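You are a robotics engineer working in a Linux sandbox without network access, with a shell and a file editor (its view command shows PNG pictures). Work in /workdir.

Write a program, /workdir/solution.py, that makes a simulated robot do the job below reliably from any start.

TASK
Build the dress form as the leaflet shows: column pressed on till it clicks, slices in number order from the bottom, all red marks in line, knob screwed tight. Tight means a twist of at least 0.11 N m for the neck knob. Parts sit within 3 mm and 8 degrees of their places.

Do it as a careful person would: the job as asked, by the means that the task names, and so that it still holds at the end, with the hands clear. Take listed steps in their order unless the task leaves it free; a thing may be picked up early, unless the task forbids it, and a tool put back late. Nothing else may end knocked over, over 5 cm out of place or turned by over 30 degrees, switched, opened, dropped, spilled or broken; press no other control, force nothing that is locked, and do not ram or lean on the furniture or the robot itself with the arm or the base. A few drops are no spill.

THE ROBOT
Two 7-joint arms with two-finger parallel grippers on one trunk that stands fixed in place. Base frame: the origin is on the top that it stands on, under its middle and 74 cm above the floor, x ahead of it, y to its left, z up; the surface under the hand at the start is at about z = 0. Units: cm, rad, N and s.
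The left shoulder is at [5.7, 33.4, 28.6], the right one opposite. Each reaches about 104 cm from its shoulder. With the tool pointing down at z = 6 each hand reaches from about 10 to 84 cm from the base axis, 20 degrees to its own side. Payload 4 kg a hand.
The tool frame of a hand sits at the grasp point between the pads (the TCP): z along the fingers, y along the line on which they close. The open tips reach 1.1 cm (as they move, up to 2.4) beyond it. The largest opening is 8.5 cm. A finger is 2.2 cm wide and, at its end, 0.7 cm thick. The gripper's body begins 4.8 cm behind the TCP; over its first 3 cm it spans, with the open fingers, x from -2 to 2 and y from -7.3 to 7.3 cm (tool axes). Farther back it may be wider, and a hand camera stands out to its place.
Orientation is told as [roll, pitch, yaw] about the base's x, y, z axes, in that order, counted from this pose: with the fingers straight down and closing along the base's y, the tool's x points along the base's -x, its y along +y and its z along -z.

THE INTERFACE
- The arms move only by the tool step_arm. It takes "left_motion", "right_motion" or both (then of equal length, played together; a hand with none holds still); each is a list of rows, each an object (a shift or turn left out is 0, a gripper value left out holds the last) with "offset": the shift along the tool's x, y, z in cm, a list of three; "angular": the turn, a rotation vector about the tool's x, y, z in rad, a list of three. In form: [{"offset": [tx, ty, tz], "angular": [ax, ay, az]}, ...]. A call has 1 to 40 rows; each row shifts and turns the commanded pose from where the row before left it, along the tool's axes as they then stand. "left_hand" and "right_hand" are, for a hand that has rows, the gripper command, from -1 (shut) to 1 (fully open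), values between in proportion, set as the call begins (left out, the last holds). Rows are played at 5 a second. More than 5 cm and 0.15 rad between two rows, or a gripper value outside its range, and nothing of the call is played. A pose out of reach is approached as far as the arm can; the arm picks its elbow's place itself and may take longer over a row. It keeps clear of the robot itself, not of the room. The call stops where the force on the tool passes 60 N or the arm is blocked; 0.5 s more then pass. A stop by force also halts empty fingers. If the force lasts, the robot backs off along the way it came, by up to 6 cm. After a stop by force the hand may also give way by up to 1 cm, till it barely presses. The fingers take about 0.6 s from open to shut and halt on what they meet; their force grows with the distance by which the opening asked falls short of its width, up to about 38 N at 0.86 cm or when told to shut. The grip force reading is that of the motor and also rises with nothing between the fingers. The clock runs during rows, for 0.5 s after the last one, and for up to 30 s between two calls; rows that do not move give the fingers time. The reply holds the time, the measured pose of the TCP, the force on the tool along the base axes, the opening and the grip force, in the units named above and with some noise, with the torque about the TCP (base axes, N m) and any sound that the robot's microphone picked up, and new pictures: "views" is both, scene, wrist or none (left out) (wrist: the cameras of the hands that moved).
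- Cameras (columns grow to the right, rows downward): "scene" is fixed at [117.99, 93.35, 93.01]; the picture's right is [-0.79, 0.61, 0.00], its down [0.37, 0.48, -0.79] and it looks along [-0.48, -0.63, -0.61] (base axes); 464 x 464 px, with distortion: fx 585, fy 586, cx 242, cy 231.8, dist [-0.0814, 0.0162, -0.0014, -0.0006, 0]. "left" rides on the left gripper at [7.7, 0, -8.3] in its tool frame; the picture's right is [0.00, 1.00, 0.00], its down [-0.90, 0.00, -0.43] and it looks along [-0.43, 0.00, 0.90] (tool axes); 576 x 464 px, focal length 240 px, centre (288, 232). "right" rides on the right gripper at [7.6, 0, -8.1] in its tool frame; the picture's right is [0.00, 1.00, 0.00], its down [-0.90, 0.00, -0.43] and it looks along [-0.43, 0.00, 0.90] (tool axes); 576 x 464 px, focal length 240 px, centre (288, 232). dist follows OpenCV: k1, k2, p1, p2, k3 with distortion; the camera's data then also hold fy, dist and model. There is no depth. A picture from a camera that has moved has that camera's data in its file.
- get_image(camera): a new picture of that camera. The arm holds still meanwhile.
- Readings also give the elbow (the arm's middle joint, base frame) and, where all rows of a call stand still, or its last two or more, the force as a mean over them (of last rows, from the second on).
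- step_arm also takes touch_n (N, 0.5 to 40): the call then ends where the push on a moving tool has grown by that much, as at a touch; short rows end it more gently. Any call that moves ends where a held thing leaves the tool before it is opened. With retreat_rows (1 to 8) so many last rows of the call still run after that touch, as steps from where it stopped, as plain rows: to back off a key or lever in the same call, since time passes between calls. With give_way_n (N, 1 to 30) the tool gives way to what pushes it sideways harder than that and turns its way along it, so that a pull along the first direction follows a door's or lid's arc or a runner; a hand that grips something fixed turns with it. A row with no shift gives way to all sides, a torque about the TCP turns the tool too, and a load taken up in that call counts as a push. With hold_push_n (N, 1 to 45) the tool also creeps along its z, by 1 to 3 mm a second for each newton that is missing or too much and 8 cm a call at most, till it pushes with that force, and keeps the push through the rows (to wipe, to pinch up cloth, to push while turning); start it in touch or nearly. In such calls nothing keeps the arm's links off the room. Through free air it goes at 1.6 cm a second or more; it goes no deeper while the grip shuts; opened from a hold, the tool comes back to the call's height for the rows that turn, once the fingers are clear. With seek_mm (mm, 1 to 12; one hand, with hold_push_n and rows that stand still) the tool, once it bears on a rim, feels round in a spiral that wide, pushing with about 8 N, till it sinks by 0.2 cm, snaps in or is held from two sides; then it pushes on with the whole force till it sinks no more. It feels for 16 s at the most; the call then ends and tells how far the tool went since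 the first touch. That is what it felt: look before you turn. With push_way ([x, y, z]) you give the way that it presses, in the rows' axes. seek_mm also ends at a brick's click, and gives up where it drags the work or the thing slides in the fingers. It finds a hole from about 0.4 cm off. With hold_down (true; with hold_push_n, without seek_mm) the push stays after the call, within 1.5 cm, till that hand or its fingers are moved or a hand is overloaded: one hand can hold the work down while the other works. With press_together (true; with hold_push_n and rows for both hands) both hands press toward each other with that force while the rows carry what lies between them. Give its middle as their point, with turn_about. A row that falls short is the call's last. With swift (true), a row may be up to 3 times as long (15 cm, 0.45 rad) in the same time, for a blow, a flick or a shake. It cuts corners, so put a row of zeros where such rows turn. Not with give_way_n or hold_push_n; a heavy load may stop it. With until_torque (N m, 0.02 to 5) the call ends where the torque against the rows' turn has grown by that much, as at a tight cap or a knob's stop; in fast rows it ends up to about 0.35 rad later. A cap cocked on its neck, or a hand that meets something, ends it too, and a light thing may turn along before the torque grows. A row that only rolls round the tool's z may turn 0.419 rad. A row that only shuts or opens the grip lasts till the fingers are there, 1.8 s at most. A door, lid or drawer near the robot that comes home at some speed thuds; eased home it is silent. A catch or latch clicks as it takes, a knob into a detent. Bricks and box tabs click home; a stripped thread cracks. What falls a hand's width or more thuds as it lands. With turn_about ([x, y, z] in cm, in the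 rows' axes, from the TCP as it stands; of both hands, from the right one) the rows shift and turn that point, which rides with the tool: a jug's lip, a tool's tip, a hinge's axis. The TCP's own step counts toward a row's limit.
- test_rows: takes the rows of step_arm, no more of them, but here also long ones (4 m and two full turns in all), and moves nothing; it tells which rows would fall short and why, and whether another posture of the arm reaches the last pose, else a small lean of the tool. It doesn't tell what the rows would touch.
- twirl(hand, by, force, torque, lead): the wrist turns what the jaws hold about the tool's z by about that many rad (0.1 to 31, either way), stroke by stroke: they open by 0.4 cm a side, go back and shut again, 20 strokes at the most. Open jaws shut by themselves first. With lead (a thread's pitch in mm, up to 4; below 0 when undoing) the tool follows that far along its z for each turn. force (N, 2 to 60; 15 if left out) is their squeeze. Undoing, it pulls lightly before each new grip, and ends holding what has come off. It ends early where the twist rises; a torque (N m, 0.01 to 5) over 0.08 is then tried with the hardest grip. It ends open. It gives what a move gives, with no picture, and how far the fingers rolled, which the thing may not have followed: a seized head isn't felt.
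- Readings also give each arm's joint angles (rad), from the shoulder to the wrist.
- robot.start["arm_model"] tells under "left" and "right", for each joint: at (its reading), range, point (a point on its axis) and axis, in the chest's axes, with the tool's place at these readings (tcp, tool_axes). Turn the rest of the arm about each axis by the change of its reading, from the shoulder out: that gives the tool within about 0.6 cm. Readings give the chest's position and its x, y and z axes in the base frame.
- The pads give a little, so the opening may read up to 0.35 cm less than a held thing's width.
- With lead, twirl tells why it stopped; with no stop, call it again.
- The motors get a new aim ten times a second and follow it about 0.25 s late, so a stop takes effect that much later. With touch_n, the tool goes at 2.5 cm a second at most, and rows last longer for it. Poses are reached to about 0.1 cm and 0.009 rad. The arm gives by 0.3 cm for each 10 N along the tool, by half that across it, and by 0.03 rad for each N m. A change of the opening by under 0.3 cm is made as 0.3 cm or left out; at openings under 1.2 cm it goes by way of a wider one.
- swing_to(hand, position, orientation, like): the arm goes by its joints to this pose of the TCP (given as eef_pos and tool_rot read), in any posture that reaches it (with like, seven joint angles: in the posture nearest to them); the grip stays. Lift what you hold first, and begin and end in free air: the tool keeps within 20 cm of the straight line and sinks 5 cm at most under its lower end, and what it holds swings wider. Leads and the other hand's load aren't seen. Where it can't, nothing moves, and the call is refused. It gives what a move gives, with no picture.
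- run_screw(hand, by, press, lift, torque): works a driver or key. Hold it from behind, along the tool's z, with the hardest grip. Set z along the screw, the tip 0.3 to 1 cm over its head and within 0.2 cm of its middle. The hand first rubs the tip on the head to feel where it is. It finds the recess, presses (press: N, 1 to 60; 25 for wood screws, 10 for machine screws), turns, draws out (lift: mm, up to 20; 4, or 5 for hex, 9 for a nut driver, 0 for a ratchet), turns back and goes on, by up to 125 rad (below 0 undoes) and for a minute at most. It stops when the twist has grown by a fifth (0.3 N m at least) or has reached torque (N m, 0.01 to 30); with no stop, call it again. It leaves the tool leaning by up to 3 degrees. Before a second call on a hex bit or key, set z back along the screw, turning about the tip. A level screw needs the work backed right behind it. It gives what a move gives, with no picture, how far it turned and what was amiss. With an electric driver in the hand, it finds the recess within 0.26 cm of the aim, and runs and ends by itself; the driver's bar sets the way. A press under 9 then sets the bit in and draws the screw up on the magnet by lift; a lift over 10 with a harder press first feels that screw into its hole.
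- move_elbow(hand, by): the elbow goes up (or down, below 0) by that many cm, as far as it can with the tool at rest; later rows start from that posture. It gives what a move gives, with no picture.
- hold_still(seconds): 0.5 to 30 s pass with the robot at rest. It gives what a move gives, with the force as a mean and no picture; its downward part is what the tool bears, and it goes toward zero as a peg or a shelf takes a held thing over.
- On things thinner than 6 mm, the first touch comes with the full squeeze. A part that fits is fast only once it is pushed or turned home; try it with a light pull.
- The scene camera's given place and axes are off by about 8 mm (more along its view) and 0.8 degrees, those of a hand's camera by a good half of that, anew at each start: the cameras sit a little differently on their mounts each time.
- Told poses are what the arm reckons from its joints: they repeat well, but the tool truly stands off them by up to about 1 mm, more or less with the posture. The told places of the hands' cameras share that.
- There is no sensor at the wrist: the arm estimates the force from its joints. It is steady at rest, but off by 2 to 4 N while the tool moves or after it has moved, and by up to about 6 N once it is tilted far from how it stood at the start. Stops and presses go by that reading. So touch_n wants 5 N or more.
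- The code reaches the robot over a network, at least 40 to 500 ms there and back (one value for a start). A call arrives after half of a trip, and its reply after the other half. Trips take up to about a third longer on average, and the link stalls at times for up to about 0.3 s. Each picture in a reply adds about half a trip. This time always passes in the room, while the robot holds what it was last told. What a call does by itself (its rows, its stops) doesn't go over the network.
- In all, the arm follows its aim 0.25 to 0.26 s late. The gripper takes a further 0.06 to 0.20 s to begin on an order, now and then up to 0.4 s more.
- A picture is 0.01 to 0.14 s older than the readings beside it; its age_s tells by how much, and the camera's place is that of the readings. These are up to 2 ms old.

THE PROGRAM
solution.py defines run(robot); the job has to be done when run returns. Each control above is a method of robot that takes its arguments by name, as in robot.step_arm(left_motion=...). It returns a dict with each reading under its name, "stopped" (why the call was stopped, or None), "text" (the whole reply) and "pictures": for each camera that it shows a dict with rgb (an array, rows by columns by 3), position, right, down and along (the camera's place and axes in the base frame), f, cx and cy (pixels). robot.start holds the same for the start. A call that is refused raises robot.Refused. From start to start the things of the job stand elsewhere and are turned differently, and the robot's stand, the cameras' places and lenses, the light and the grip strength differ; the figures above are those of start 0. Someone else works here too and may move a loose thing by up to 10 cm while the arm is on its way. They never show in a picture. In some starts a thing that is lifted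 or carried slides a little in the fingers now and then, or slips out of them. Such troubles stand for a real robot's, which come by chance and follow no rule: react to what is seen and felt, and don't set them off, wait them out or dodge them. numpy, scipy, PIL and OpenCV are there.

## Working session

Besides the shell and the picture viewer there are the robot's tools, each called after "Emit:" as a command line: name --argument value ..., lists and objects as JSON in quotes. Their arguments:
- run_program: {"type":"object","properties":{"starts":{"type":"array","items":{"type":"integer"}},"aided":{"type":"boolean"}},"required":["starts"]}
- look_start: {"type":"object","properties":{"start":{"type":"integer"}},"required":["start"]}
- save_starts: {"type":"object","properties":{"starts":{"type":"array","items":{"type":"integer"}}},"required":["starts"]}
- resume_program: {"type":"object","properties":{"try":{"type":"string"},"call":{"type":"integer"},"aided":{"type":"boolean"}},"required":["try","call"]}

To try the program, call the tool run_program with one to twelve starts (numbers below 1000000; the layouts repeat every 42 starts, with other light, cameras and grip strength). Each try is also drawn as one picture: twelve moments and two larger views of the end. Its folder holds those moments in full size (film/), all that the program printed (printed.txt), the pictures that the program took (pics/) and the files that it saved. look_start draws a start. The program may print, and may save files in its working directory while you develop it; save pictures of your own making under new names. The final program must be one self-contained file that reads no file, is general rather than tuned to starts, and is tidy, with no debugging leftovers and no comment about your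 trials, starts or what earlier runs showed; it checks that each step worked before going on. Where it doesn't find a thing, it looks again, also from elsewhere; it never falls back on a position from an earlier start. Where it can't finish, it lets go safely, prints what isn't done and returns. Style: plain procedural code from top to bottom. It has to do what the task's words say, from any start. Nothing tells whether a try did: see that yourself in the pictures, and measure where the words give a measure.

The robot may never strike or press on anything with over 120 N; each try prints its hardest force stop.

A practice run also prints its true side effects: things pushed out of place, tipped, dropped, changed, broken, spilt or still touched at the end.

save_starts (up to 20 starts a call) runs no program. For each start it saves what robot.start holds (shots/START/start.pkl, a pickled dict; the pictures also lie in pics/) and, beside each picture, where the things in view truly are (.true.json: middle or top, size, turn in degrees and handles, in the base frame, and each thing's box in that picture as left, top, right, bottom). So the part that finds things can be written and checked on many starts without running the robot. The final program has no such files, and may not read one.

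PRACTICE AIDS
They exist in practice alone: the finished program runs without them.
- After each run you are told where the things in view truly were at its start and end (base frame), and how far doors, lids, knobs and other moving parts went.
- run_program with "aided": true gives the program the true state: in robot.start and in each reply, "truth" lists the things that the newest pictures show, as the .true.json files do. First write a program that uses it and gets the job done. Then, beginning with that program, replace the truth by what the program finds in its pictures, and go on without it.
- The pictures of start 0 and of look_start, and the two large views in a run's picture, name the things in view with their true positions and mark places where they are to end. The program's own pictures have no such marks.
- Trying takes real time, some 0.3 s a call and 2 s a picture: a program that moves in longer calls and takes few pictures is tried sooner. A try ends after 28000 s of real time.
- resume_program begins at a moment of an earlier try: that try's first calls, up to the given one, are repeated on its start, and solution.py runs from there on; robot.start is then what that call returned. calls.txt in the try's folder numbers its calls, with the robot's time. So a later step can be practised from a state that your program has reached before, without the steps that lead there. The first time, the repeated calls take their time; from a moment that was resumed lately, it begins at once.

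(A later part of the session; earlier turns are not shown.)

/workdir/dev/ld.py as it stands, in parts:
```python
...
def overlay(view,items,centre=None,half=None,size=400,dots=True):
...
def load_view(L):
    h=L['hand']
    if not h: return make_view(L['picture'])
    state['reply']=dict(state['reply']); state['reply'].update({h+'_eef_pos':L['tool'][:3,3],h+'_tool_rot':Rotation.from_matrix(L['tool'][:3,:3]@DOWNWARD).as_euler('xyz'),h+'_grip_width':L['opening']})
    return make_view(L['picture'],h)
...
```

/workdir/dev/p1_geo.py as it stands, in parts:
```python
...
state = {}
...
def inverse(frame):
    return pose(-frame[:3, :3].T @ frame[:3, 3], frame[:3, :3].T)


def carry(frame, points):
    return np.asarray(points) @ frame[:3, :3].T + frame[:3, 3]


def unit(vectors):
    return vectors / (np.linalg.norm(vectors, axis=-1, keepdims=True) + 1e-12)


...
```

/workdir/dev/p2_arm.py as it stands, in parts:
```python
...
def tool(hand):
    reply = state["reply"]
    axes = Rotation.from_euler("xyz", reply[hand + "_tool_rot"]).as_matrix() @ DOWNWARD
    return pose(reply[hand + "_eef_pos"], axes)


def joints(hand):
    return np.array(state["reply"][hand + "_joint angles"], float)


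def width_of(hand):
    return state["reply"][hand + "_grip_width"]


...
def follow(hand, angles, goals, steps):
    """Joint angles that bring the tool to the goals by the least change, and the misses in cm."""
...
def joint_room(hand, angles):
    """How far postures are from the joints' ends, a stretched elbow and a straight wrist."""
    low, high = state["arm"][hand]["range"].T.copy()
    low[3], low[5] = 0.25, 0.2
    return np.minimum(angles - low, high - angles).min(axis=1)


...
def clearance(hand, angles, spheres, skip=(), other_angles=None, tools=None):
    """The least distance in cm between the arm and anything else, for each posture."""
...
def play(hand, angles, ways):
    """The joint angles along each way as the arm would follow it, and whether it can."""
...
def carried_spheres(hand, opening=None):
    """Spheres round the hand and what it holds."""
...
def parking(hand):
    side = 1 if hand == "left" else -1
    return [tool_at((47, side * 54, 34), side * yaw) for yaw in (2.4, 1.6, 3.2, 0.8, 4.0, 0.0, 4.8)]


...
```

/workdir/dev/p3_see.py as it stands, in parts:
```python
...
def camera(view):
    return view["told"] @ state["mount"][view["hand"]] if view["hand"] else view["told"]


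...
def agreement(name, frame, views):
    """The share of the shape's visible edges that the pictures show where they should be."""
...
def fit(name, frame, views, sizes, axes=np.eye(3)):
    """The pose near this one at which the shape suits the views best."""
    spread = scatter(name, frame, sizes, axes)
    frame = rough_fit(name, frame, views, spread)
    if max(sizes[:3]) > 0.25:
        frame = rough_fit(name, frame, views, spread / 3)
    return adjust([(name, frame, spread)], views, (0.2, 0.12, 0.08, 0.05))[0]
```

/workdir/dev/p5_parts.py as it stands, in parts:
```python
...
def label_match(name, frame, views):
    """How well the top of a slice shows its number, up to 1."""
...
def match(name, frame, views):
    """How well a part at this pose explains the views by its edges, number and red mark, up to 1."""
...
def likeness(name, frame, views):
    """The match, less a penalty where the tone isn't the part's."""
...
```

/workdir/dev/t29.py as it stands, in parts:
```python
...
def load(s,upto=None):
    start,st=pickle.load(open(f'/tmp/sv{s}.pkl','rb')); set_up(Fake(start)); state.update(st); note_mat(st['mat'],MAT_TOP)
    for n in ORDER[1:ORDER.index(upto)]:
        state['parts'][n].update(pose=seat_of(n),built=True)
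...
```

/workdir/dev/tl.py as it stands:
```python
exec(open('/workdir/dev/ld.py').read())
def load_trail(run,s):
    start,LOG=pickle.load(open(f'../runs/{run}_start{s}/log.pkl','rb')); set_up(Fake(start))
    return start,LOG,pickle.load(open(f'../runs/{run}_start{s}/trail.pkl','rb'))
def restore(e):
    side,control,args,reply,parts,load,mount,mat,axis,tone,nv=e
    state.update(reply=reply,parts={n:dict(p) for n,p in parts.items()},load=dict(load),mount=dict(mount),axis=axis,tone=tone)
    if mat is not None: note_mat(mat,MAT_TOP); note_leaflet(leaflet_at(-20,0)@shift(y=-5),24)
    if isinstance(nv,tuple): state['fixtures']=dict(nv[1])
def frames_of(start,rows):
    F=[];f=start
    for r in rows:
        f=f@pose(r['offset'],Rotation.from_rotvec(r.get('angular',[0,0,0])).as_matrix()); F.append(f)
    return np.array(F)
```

View /workdir/runs/020_start20/film.png

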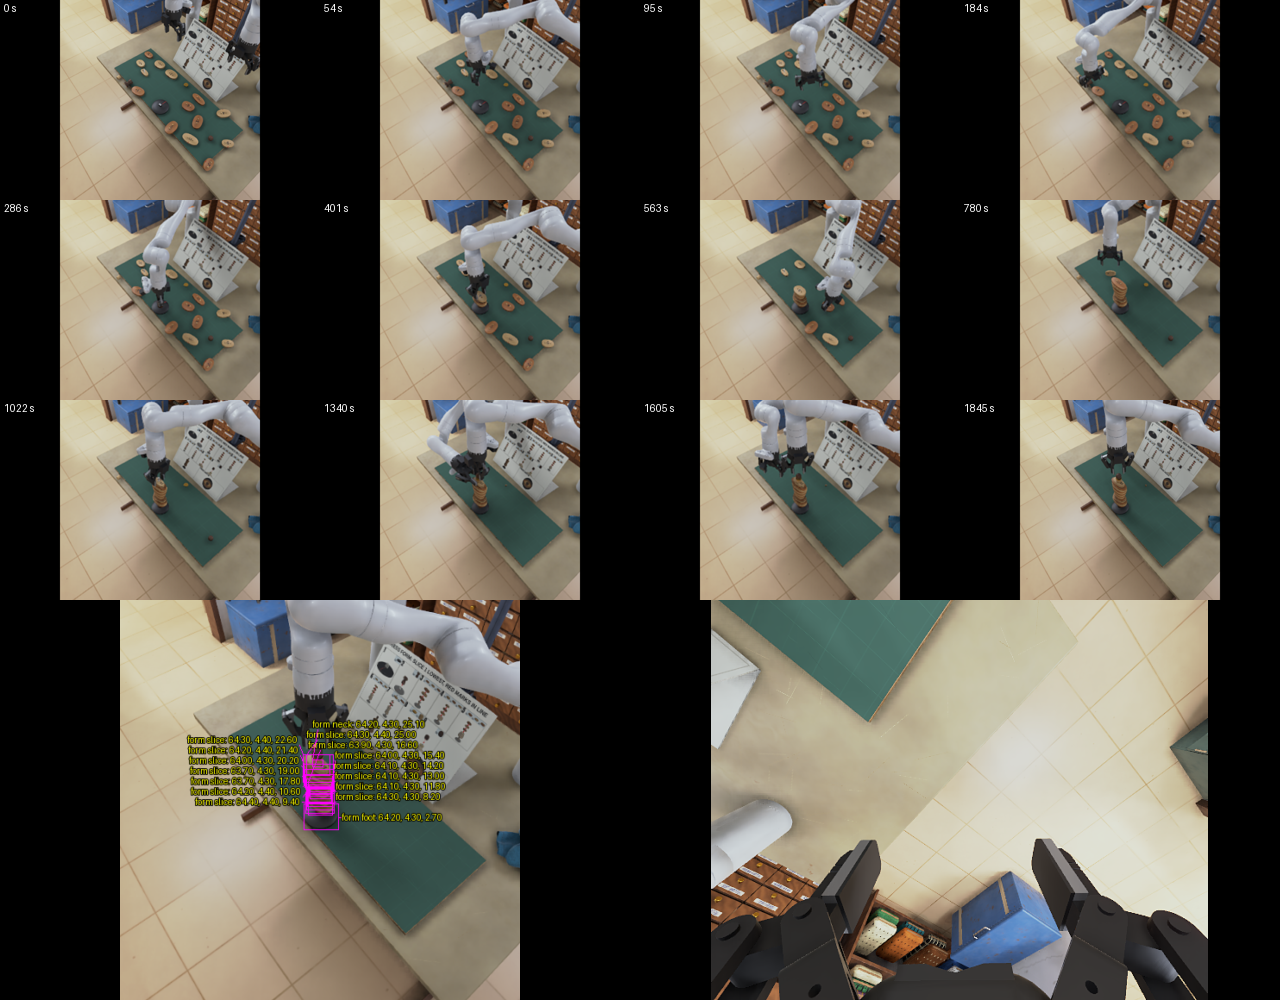

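```bash
cd /workdir; grep -v "no glide" runs/020_start20/printed.txt | cut -c1-230 | sed -n 90,125p; cd dev; cat > t66.py <<'EOF'
exec(open('/workdir/dev/tl.py').read())
import pickle
st0,_=pickle.load(open('../runs/019_start20/log.pkl','rb'))
start,LOG,T=load_trail('020',20)
print(state['arm']['left']['range'])
for e in T:
    if 1225<e[3]['t']<1460: print('%.1f'%e[3]['t'],e[0],e[1],e[3]['left_eef_pos'],e[3]['left_joint angles'],e[3]['stopped'])
EOF
OMP_NUM_THREADS=1 python3 t66.py
```

```text
1211.6 bracing plan left inf [0.   1.57 0.  ] -4.06
1211.6 bracing plan right 0.0 [ 2.   -1.48  0.  ] 2.51
1215.1 pick knob left [56.05 35.21 1.20 yaw -83.9 tilt 0.4] 0.09 0.87 slant 0.0 open 2.0 cost 1.27
1219.6    shut 2.49 2.48 32.6 [-0.06 -0.15 -0.06] [-0.3, -0.2, 1.2]
1234.8 brace right [ 0.06  1.01 -0.05  1.16 -1.46  1.5  -0.97] (np.float64(0.14840132815239734), np.float64(0.003546205099155708))
1239.1    shut 3.25 3.23 32.9 [-0.14 -0.32 -0.22] [-0.7, -0.2, -1.1]
1247.6    in hand [-2.01  1.56  0.84] [-12.6   -9.04 -15.13] 0.85
1247.6    stack collar [64.24 4.21 26.10 yaw -40.9 tilt 0.1] [-1.55  0.24  0.  ] 0.75 off axis [1.05 0.15]
1250.0    steer [ 0.25 -0.42 -0.  ] [-0.25  0.42  0.56]
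1252.4    down [-0.45  0.32  6.36] True [-0.8, 0.0, 0.5]
1258.0    first turn 3.31 [ 0.44  1.01 -0.1   0.25  0.08  1.9   2.54] [-3.05 -1.38  5.86] [-1.1, 2.1, 4.0] 
1260.8    pull [ 0.1 -0.1  0.4] [-1.7, 2.8, -1.9] 0.5 
1262.4    pull [ 0.1 -0.1  1.4] [-2.0, 3.2, -3.2] 0.8 
1264.0    pull [ 0.4 -0.3  2.9] [-2.2, 2.4, -6.8] 2.8 
1339.9    twirl [-0.26  2.69] [-0.59  1.81  1.7 ] 3.6 3.25 fingers rolled: 15.882 / strokes: 6
1415.0    twirl [-0.3   2.68] [-0.49  1.71 -1.9 ] 3.6 3.25 fingers rolled: 15.708 / strokes: 6
1443.3    twirl [-0.18  1.63] [-0.39  1.41 -1.3 ] 3.68 3.25 fingers rolled: 2.513 / strokes: 3 / stopped: the twist at the wrist rose to the torque asked for
1444.6    knob [64.24 4.21 26.65 yaw -40.9 tilt 0.0] [0.  0.  2.5] 0.0
1484.2 confirm knob None 0.0 
1518.3 looked again 1 [('knob', 0.0)]
1569.4 looked again 3 [('knob', 0.0)]
1644.8 looked again 9 [('knob', 0.0)]
1651.9    stopover [ 45.09 -30.06  31.91]
1654.0    stopover [ 45.11 -10.03  31.84]
1666.5    stopover [ 45.02 -30.02  31.85]
1669.2    stopover [ 45.16 -10.01  31.85]
1680.8    stopover [ 45.09 -30.08  31.93]
1683.0    stopover [45.18 -9.97 31.87]
1683.0 confirm knob None 0.0 
1720.0 looked again 1 [('knob', 0.0)]
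1766.9 looked again 3 [('knob', 0.0)]
1840.5 looked again 9 [('knob', 0.0)]
missing ['knob']
[[-3.054  3.054]
 [-2.199  2.199]
 [-3.054  3.054]
 [ 0.035  2.531]
 [-3.054  3.054]
 [-2.042  2.042]
 [-3.054  3.054]]
1233.6 right swing_to [47.04, 54.0, 33.87] [-0.489, 0.361, -0.017, 1.311, 0.003, 1.471, 2.808] None
1234.8 right step_arm [47.04, 54.01, 33.88] [-0.489, 0.361, -0.017, 1.311, 0.003, 1.471, 2.808] None
1235.7 right step_arm [47.04, 54.0, 33.87] [-0.489, 0.361, -0.017, 1.311, 0.003, 1.471, 2.808] None
1237.5 right step_arm [47.04, 54.0, 33.87] [-0.489, 0.361, -0.017, 1.311, 0.003, 1.471, 2.808] None
1239.1 right step_arm [47.04, 54.01, 33.87] [-0.489, 0.361, -0.017, 1.311, 0.003, 1.471, 2.81] None
1247.6 left step_arm [56.61, 2.57, 34.55] [0.632, 0.733, 0.271, 0.667, -0.176, 1.759, -0.667] None
1250.0 left step_arm [64.38, 4.39, 30.56] [0.497, 0.983, 0.258, 0.279, -0.208, 1.887, -0.621] None
1252.4 left step_arm [64.36, 4.38, 29.99] [0.506, 0.951, 0.258, 0.368, -0.202, 1.822, -0.613] stopped in row 8 (left hand): the force on the tool changed by as much as was asked; the commanded pose now lies on the row's line, as far along as the tool got
1258.0 left step_arm [64.1, 4.21, 29.94] [0.445, 1.009, -0.096, 0.25, 0.079, 1.902, 2.543] None
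1259.2 left step_arm [64.1, 4.21, 29.94] [0.445, 1.012, -0.094, 0.239, 0.08, 1.911, 2.543] None
1260.8 left step_arm [64.11, 4.2, 29.98] [0.447, 1.026, -0.093, 0.208, 0.08, 1.932, 2.545] None
1262.4 left step_arm [64.11, 4.2, 30.08] [0.449, 1.038, -0.091, 0.175, 0.08, 1.953, 2.546] None
1264.0 left step_arm [64.14, 4.18, 30.23] [0.452, 1.063, -0.089, 0.115, 0.08, 1.991, 2.55] None
1264.9 left step_arm [64.05, 4.24, 30.12] [0.445, 1.005, -0.094, 0.25, 0.08, 1.904, 2.541] None
1267.2 left step_arm [64.03, 4.26, 30.04] [0.445, 1.004, -0.094, 0.255, 0.08, 1.902, 2.541] None
1268.2 left step_arm [64.23, 4.11, 30.17] [0.443, 0.96, -0.096, 0.344, 0.082, 1.829, 2.536] None
1339.9 left twirl [64.18, 4.39, 29.84] [0.41, 0.977, -0.262, 0.332, 0.215, 1.845, 2.688] None
1341.1 left step_arm [64.19, 4.39, 29.84] [0.41, 0.977, -0.262, 0.332, 0.215, 1.845, 2.688] None
1342.0 left step_arm [64.17, 4.24, 29.65] [0.415, 0.974, -0.258, 0.344, 0.22, 1.833, 2.683] None
1415.0 left twirl [64.19, 4.38, 29.48] [0.403, 0.963, -0.295, 0.377, 0.248, 1.812, 2.684] None
1416.2 left step_arm [64.19, 4.38, 29.48] [0.403, 0.963, -0.295, 0.377, 0.248, 1.812, 2.684] None
1417.2 left step_arm [64.22, 4.25, 29.64] [0.408, 0.972, -0.293, 0.356, 0.248, 1.824, 2.684] None
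1443.3 left twirl [64.2, 4.35, 29.54] [0.426, 0.96, -0.178, 0.37, 0.152, 1.813, 1.634] the twist at the wrist rose to the torque asked for
1444.6 left step_arm [64.18, 4.33, 32.29] [0.45, 1.051, -0.162, 0.077, 0.157, 2.012, 1.662] None
```

```bash
cd /workdir/dev; cat > t67.py <<'EOF'
exec(open('/workdir/dev/tl.py').read())
start,LOG,T=load_trail('020',20)
e=[e for e in T if e[3]['t']>1500][0]; restore(e); state['opening']['left']=width_of('left')
h='left'; goal=parking(h)[0]; sp=carried_spheres(h)
print(joints(h),joint_room(h,joints(h)[None]),clearance(h,joints(h)[None],sp,tools=tool(h)[None]))
for fam in (arcs,sweeps):
    W=fam(h,goal); tr,good=play(h,joints(h),W); print(fam.__name__,len(W),good.sum())
    if fam is arcs:
        for k in range(3): print(tr[k,:8,3].round(2),tr[k,:8,5].round(2),joint_room(h,tr[k,:8]).round(2),follow(h,tr[k,:8],W[k,:8],0)[1].round(2))
    for w,t in list(zip(W[good],tr[good]))[:3]: print(clearance(h,t,sp,tools=w).round(1))
ims=[]
for t,f in ((760.5,(54.72,-18.01,3.19)),(781.9,0),(805.0,0),(835.8,0),(884.6,0)):
    e=[e for e in T if e[3]['t']>t+0.2][0]; restore(e); v=load_view(LOG[e[10][0]-1]); n='slice 14'
    e0=[e for e in T if e[3]['t']<t][-1]; fr=e0[4][n]['pose']
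    seen=fit(n,fr,[v],(0.2, 0.2, 0.03, 0.01, 0.01, 0.05))
    print(t,'agree %.2f match %.2f like %.2f'%(agreement(n,seen,[v]),match(n,seen,[v]),likeness(n,seen,[v])),'elev %.2f'%unit(carry(inverse(seen),camera(v)[:3,3]))[2],'label %.2f'%label_match(n,seen,[v]))
    ims.append(overlay(v,[(n,seen)],size=300))
cv2.imwrite('/tmp/m.png',np.hstack(ims)[...,::-1])
EOF
OMP_NUM_THREADS=1 python3 t67.py; cd ..; python3 - <<'EOF'
import glob,pickle,numpy as np,os,re
seen={}
for d in sorted(glob.glob('runs/01[3-9]_start*')):
    s=int(d.split('start')[1])
    if s%42 in seen or not os.path.exists(d+'/trail.pkl'): continue
    T=pickle.load(open(d+'/trail.pkl','rb')); e=[e for e in T if len(e)>8 and e[8] is not None]
    if not e: continue
    e=e[-1]; l=np.linalg.inv(e[7])@e[8]; p=e[8][:2,3]
    seen[s%42]='%d:(%.0f,%.0f)/mat(%.1f,%.1f)'%(s%42,*p,l[0,3],l[1,3])
print(' '.join(seen[k] for k in sorted(seen)))
EOF
```

```text
[ 0.45   1.052 -0.162  0.072  0.159  2.016  1.662] [-0.178] [0.992]
arcs 60 0
[0.15 0.15 0.15 0.15 0.15 0.15 0.4  0.54] [2.   2.   2.   2.   2.   2.   1.84 1.77] [-0.1  -0.1  -0.1  -0.1  -0.1  -0.1   0.15  0.27] [2.82 2.74 2.73 2.73 2.73 2.73 0.11 0.01]
[0.15 0.15 0.15 0.15 0.15 0.15 0.15 0.48] [2.   2.04 2.08 2.13 2.2  2.34 2.1  1.83] [-0.1  -0.1  -0.1  -0.1  -0.16 -0.3  -0.1   0.22] [ 2.82  5.53  8.62 12.28 17.3  26.36  6.54  0.21]
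[0.15 0.15 0.15 0.15 0.15 0.15 0.15 0.48] [2.   2.04 2.08 2.13 2.2  2.34 2.1  1.83] [-0.1  -0.1  -0.1  -0.1  -0.16 -0.3  -0.1   0.22] [ 2.82  5.53  8.62 12.28 17.3  26.36  6.54  0.21]
sweeps 63 0
760.5 agree 0.84 match 0.80 like 0.39 elev 0.73 label 0.73
781.9 agree 0.57 match 0.43 like 0.28 elev 0.14 label 0.27
805.0 agree 0.72 match 0.72 like 0.30 elev 0.74 label 0.65
835.8 agree 0.84 match 0.63 like 0.43 elev 0.09 label 0.02
884.6 agree 0.68 match 0.51 like 0.51 elev 0.14 label 0.31
0:(52,7)/mat(2.4,-0.0) 1:(50,10)/mat(8.2,0.1) 2:(46,6)/mat(2.6,-0.1) 3:(57,12)/mat(2.4,0.0) 4:(49,3)/mat(2.5,-0.0) 5:(57,2)/mat(2.5,-0.0) 6:(52,7)/mat(2.5,-0.1) 7:(52,7)/mat(2.4,0.0) 8:(52,7)/mat(2.5,-0.0) 9:(46,6)/mat(2.5,0.0) 10:(51,7)/mat(2.5,0.0) 11:(57,2)/mat(2.6,0.1) 12:(49,2)/mat(2.4,-0.1) 13:(51,7)/mat(2.4,0.0) 15:(57,1)/mat(2.5,0.0) 16:(52,7)/mat(2.5,0.0) 17:(56,2)/mat(2.4,-0.0) 18:(49,3)/mat(2.5,-0.1) 19:(51,7)/mat(2.4,-0.0) 20:(64,4)/mat(10.1,2.4) 21:(52,7)/mat(2.5,0.1) 22:(51,7)/mat(2.5,-0.0) 23:(48,-3)/mat(2.5,0.0) 24:(57,2)/mat(2.5,-0.1) 25:(48,-3)/mat(2.5,0.0) 26:(57,2)/mat(2.5,0.0) 27:(50,0)/mat(1.7,-2.3) 28:(54,2)/mat(0.0,0.0) 29:(51,7)/mat(2.5,0.0)
```

View /tmp/m.png

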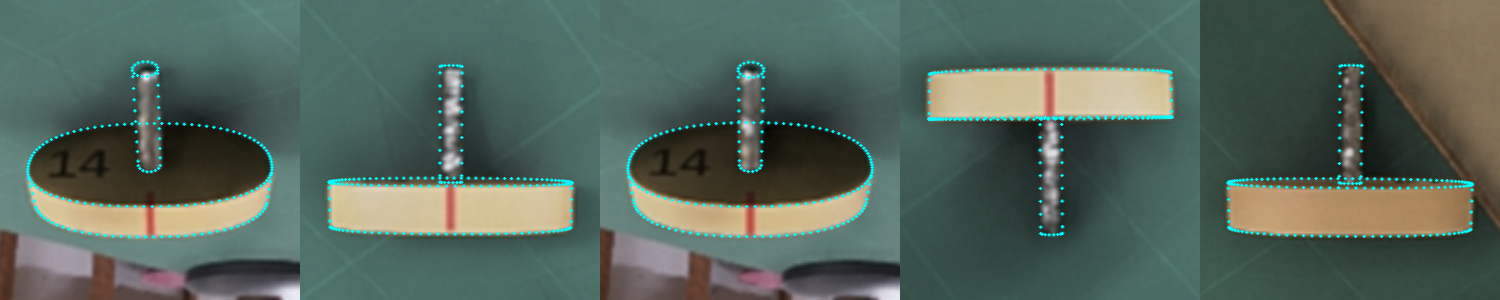

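```bash
cd /workdir/dev; sh mk.sh; wc -l p*.py ../solution.py; cat mk.sh; cat sub.py
```

```text
unused: ['label', 'slice_shape'] dups: []
    86 p1_geo.py
   141 p1b_shapes.py
   500 p2_arm.py
   214 p3_see.py
   119 p4_find.py
   277 p5_parts.py
   164 p6_survey.py
   178 p7_grip.py
   257 p8_build.py
   214 p9_knob.py
  2150 ../solution.py
  4300 total
cd /workdir/dev; cat p1_geo.py p1b_shapes.py p2_arm.py p3_see.py p4_find.py p5_parts.py p6_survey.py p7_grip.py p8_build.py p9_knob.py $1 > ../solution.py; python3 chk.py ../solution.py
def sub(f,a,b,n=1):
    s=open(f).read(); assert s.count(a)>=1,(f,a); open(f,'w').write(s.replace(a,b) if n==0 else s.replace(a,b,n))
def between(f,a,b,new):
    s=open(f).read(); i=s.index(a); j=s.index(b,i) if b else len(s); open(f,'w').write(s[:i]+new+s[j:])
```

```bash
cd /workdir/dev; cat p1_geo.py p1b_shapes.py
```

```text
"""Builds the dress form: column, slices 1 to 14, neck, collar and knob."""
import math
from itertools import product

import cv2
import numpy as np
from scipy import linalg, ndimage
from scipy.spatial.transform import Rotation

# Lengths are in cm and angles in rad. A pose is a 4 x 4 matrix, in the base frame unless told.
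HANDS = ("left", "right")
UP = np.array([0.0, 0.0, 1.0])
DOWNWARD = np.diag([-1.0, 1.0, -1.0])
FULL_OPENING = 8.5

state = {}


# ---------------------------------------------------------------- poses

def pose(place=(0, 0, 0), axes=None):
    result = np.eye(4)
    result[:3, 3] = place
    if axes is not None:
        result[:3, :3] = axes
    return result


def shift(x=0.0, y=0.0, z=0.0):
    return pose((x, y, z))


def turn(x=0.0, y=0.0, z=0.0):
    return pose(axes=Rotation.from_rotvec([x, y, z]).as_matrix())


def raised(frame, by):
    return shift(z=by) @ frame


def inverse(frame):
    return pose(-frame[:3, :3].T @ frame[:3, 3], frame[:3, :3].T)


def carry(frame, points):
    return np.asarray(points) @ frame[:3, :3].T + frame[:3, 3]


def unit(vectors):
    return vectors / (np.linalg.norm(vectors, axis=-1, keepdims=True) + 1e-12)


def wrap(angle):
    return (angle + math.pi) % (2 * math.pi) - math.pi


def heading(frame):
    return math.atan2(frame[1, 0], frame[0, 0])


def tilt(frame):
    return math.acos(np.clip(frame[2, 2], -1, 1))


def rotation_vector(axes):
    return Rotation.from_matrix(axes).as_rotvec()


def apart(first, second):
    """Distance and angle between two poses."""
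    return (np.linalg.norm(first[:3, 3] - second[:3, 3]),
            np.linalg.norm(rotation_vector(first[:3, :3].T @ second[:3, :3])))


def level(place, yaw):
    return shift(*place) @ turn(z=yaw)


def tool_at(place, yaw):
    return level(place, yaw) @ pose(axes=DOWNWARD)


def lean_to(direction):
    """The shortest rotation vector that turns the vertical into this direction."""
    across = np.cross(UP, direction)
    return unit(across) * math.atan2(np.linalg.norm(across), direction[2])


# ---------------------------------------------------------------- the parts' shapes
# A part's frame has its origin under its middle, z up its axis and its red mark toward -y.

MAT_HALF, MAT_TOP, POST_TOP = (15.0, 41.0), 1.2, 2.18
SLICE_THICKNESS, PEG_OFFSET, PEG_HEIGHT, STUD_TOP = 1.2, 1.3, 0.7, 4.3
SLICE_SIZES = {  # half width, depth in front of the pegs, depth behind them
    1: (4.08, 2.39, 2.69), 2: (4.38, 2.53, 3.00), 3: (4.18, 2.58, 2.73), 4: (3.84, 2.44, 2.39),
    5: (3.39, 2.23, 2.09), 6: (2.98, 2.04, 1.88), 7: (3.14, 2.25, 2.04), 8: (3.38, 2.59, 2.18),
    9: (3.63, 3.08, 2.34), 10: (3.78, 3.28, 2.45), 11: (3.93, 2.79, 2.48), 12: (4.28, 2.25, 2.29),
    13: (4.58, 1.79, 2.00), 14: (3.28, 1.54, 1.69)}
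SLICES = [f"slice {number}" for number in SLICE_SIZES]


def oval(half_width, front, back, power=2.0, count=48):
    angle = (np.arange(count) + 0.5) * 2 * math.pi / count
    cos, sin = np.cos(angle), np.sin(angle)
    radius = (np.abs(cos) ** power + np.abs(sin) ** power) ** (-1 / power)
    return np.c_[half_width * radius * cos, np.where(sin < 0, front, back) * radius * sin]


def rectangle(half_x, half_y, count=6):
    share = np.linspace(-1, 1, count, endpoint=False)
    side = np.r_[np.c_[np.ones(count), share], np.c_[-share, np.ones(count)]]
    return np.r_[side, -side] * (half_x, half_y)


def loft(section, profile, x=0.0, y=0.0, weight=1.0):
    """The edges of a solid whose section is scaled along a profile of (scale, height).

    Each row holds a point, the edge's direction, the normals of its two faces and a weight.
    """
    profile = np.array(profile, float)
    fine = [profile[:1]]
    for low, high in zip(profile, profile[1:]):
        fine.append(np.linspace(low, high, 2 + int(abs(high[1] - low[1]) / 0.35))[1:])
    rings = np.array([np.c_[section * scale + (x, y), np.full(len(section), z)] for scale, z in np.vstack(fine)])
    rise, ahead = np.diff(rings, axis=0), np.roll(rings, -1, axis=1) - rings
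    around = ahead + np.roll(ahead, 1, axis=1)
    bands = unit(np.cross(around[:-1] + around[1:], rise))
    cap = np.tile(UP, (1, len(section), 1))
    facets = unit(np.cross(ahead[:-1] + ahead[1:], rise))
    rims = np.concatenate([rings, unit(around), np.r_[-cap, bands], np.r_[bands, cap]], axis=2)
    seams = np.concatenate([rings[:-1] + rise / 2, unit(rise), np.roll(facets, 1, axis=1), facets], axis=2)
    edges = np.r_[rims.reshape(-1, 12), seams.reshape(-1, 12)]
    return np.c_[edges, np.full(len(edges), weight)]


def lathe(profile, count=40, **where):
    return loft(oval(1, 1, 1, count=count), profile, **where)


def pegs(height):
    profile = [(0.35, height), (0.35, height + PEG_HEIGHT - 0.1), (0.27, height + PEG_HEIGHT)]
    return [lathe(profile, 16, x=side * PEG_OFFSET, weight=0.3) for side in (-1, 1)]


def shape(solids, height, blocks, cores=()):
    """A part: its edges, the height at which the next part sits, prisms round it and prisms inside it."""
    edges = np.vstack(solids)
    return {"edges": edges, "height": height, "blocks": blocks, "cores": cores,
            "skin": edges[np.linspace(0, len(edges) - 1, 70).astype(int), :3]}


def disc(radius, bottom, top):
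    return radius, radius, bottom, top, radius


def slice_shape(number):
    half_width, front, back = SLICE_SIZES[number]
    body = loft(oval(half_width, front, back, 2.35, 96), [(1, 0), (1, SLICE_THICKNESS)])
    body[body[:, 2] < 0.01, 12] = 0.3
    deep = max(front, back)
    plate = (half_width, deep, 0, SLICE_THICKNESS, 0.9 * deep)
    core = (half_width - 0.3, min(front, back) - 0.15, 0.05, SLICE_THICKNESS - 0.05, min(front, back) - 0.15)
    if number == 14:
        stud = lathe([(0.3, SLICE_THICKNESS), (0.3, STUD_TOP)], 16, weight=0.3)
        return shape([body, stud], SLICE_THICKNESS, [plate, disc(0.3, 0, STUD_TOP)], [core])
    return shape([body] + pegs(SLICE_THICKNESS), SLICE_THICKNESS, [plate, (1.65, 0.38, 0, 1.9, 0.38)], [core])


def bore(radius, bottom, top):
    """The two mouths of a hole, each seen only from its own side."""
    rims = lathe([(radius, bottom), (radius, top)], 16, weight=0.5)
    rims = rims[(np.abs(rims[:, 5]) < 0.5) & (np.abs(rims[:, 8] + rims[:, 11]) > 0.5)]
    rims[:, 6:9] = rims[:, 9:12] = np.outer(np.sign(rims[:, 8] + rims[:, 11]), UP / 2)
    return rims


SHAPES = {name: slice_shape(number) for name, number in zip(SLICES, SLICE_SIZES)}
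SHAPES["mat"] = shape([loft(rectangle(14.82, 40.8, 60), [(1, MAT_TOP - 0.01), (1, MAT_TOP)], weight=0.5)], MAT_TOP, [])
SHAPES["foot"] = shape(
    [lathe([(4.8, 0.2), (4.8, 0.92), (3.6, 1.3), (1.5, 1.6)], 64), loft(rectangle(0.79, 0.49), [(1, 1.6), (1, 3.0)])],
    1.6, [disc(4.8, 0, 1.6), (0.8, 0.5, 0, 3.0, 0)], [disc(4.6, 0, 0.8), disc(3.4, 0, 1.1)])
SHAPES["column"] = shape(
    [lathe([(1.5, 0), (1.5, 1.5), (1.19, 1.85), (1.08, 2.5), (1.19, 3.26), (1.88, 3.88), (1.88, 4.5)])] + pegs(4.5),
    4.5, [disc(1.5, 0, 3.6), disc(1.88, 3.6, 5.2)], [disc(1.4, 0.05, 1.4), disc(1, 0.1, 4), disc(1.8, 3.9, 4.45)])
SHAPES["neck"] = shape([lathe([(1.2, 0.04), (1.2, 1.96)], 32), bore(0.33, 0, 2.0)], 2.0, [disc(1.2, 0, 2.0)])
SHAPES["collar"] = shape([lathe([(1.33, 0.02), (1.33, 0.3)], 32), bore(0.35, 0, 0.32)], 0.3, [disc(1.35, 0, 0.3)])
SHAPES["knob"] = shape([lathe([(0.92, 0), (1.24, 0.5), (1.24, 1.6), (1.0, 2.08), (0.35, 2.4)], 32), bore(0.33, 0, 1)[:16]],
                       2.4, [disc(1.25, 0, 2.4)], [disc(1.1, 0.45, 1.7)])
ORDER = ["foot", "column"] + SLICES + ["neck", "collar", "knob"]

LOOKS = {  # tone (see tones), then the least and greatest length and width of a patch that shows the part
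    "foot": ((0.35, -0.15, -0.3), (8.0, 12.0, 7.5, 11.0)), "column": ((0.61, 0.05, -0.35), (3.4, 7.5, 2.6, 5.0)),
    "orange": ((0.71, 0.26, 0.22), (5.2, 10.8, 3.0, 7.2)), "pale": ((0.52, 0.19, 0.55), (5.0, 10.5, 2.7, 7.2)),
    "neck": ((0.55, 0.22, 0.5), (2.0, 4.2, 1.6, 3.3)), "collar": ((0.65, 0.85, 0.1), (2.2, 3.6, 1.8, 3.4)),
    "knob": ((0.61, 0.05, -0.35), (2.1, 3.9, 1.6, 3.2))}
KIND = {name: name for name in ORDER} | {name: ("orange", "pale")[k % 2] for k, name in enumerate(SLICES)}
DIGITS = """
...+##+... ...+##+... ..+####+.. ..+####+.. .....+##.. .########. ...+###... +########. ..+####+.. ..+###+...
..##++##.. ..####+... .###+###+. .#######+. ....+###.. .###+++++. ..###+##.. .########. .###++##+. .+##+###..
.+#+..+#+. .#++##+... .##...+##. .##...###. ....#+##.. .##....... .+#+...+.. ......+#+. .##...+##. .##...+#+.
.##....##. .+..##+... ......+##. ......+##. ...##.##.. .##....... .##....... ......##.. .##...+##. +##....##.
.##....##. ....##+... ......###. ......##+. ..+#..##.. .##+####+. .##..++... .....##+.. .+#+..##+. +##....##.
.##....##+ ....##+... .....###.. ...+###+.. ..#+..##.. .########. .##+####+. ....+##... ..+####+.. .##+..+##.
.##....##+ ....##+... ....###... ....####.. .##...##+. .++...+##+ .##+..+##. ....##+... .+##++##+. .+#######.
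.##...+##+ ....##+... ...###.... ......+##. +#+...##+. .......##+ .##....##+ ...+##.... +##....##. ...++..##.
.##...+##+ ....##+... ..##+..... .+.....##. ########## .......##+ .##....##+ ...##+.... +##....##. .......##.
.+#+..###. ....##+... .##+...... +##...+##. ++++++##++ +##...+##. .+#+...##. ...##..... +##....##. .+#...##+.
..######.. .+++###++. +########. .#######+. ......##.. .#######+. ..##++##+. ..+##..... .###++###. .+######..
...+##+... .########. +########. ..+####+.. ......+#.. ..+###+... ...+###+.. ..+##..... ..+####+.. ..+###+...
"""


def label(number):
    """A slice's printed number: a grid of points on its top and the ink at each."""
    rows = [line.split() for line in DIGITS.strip().splitlines()]
    ink = np.pad([[".+#".index(dot) for digit in str(number) for dot in row[int(digit)]] for row in rows], ((2, 2), (1, 1)))
    scale = 1.0 if number < 10 else 0.7
    x, y = np.meshgrid(*((np.arange(count) - (count - 1) / 2) * scale for count in ink.shape[::-1]))
    points = np.dstack([0.12 * x - (1.9 if number == 14 else 0), -0.1275 * y, np.full_like(x, SLICE_THICKNESS)])
    return points, ink.astype(np.float32)


LABELS = {name: label(number) for name, number in zip(SLICES, SLICE_SIZES)}
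RED_MARKS = {name: np.linspace((0, 0.15 - size[1], 1.2), (0, 0.45 - size[1], 1.2), 3)
             for name, size in zip(SLICES, SLICE_SIZES.values())}
RED_MARKS["foot"] = np.linspace((0, -2.0, 1.53), (0, -4.2, 1.15), 8)
RED_MARKS["column"] = np.linspace((0, -1.05, 4.5), (0, -1.75, 4.5), 4)
```

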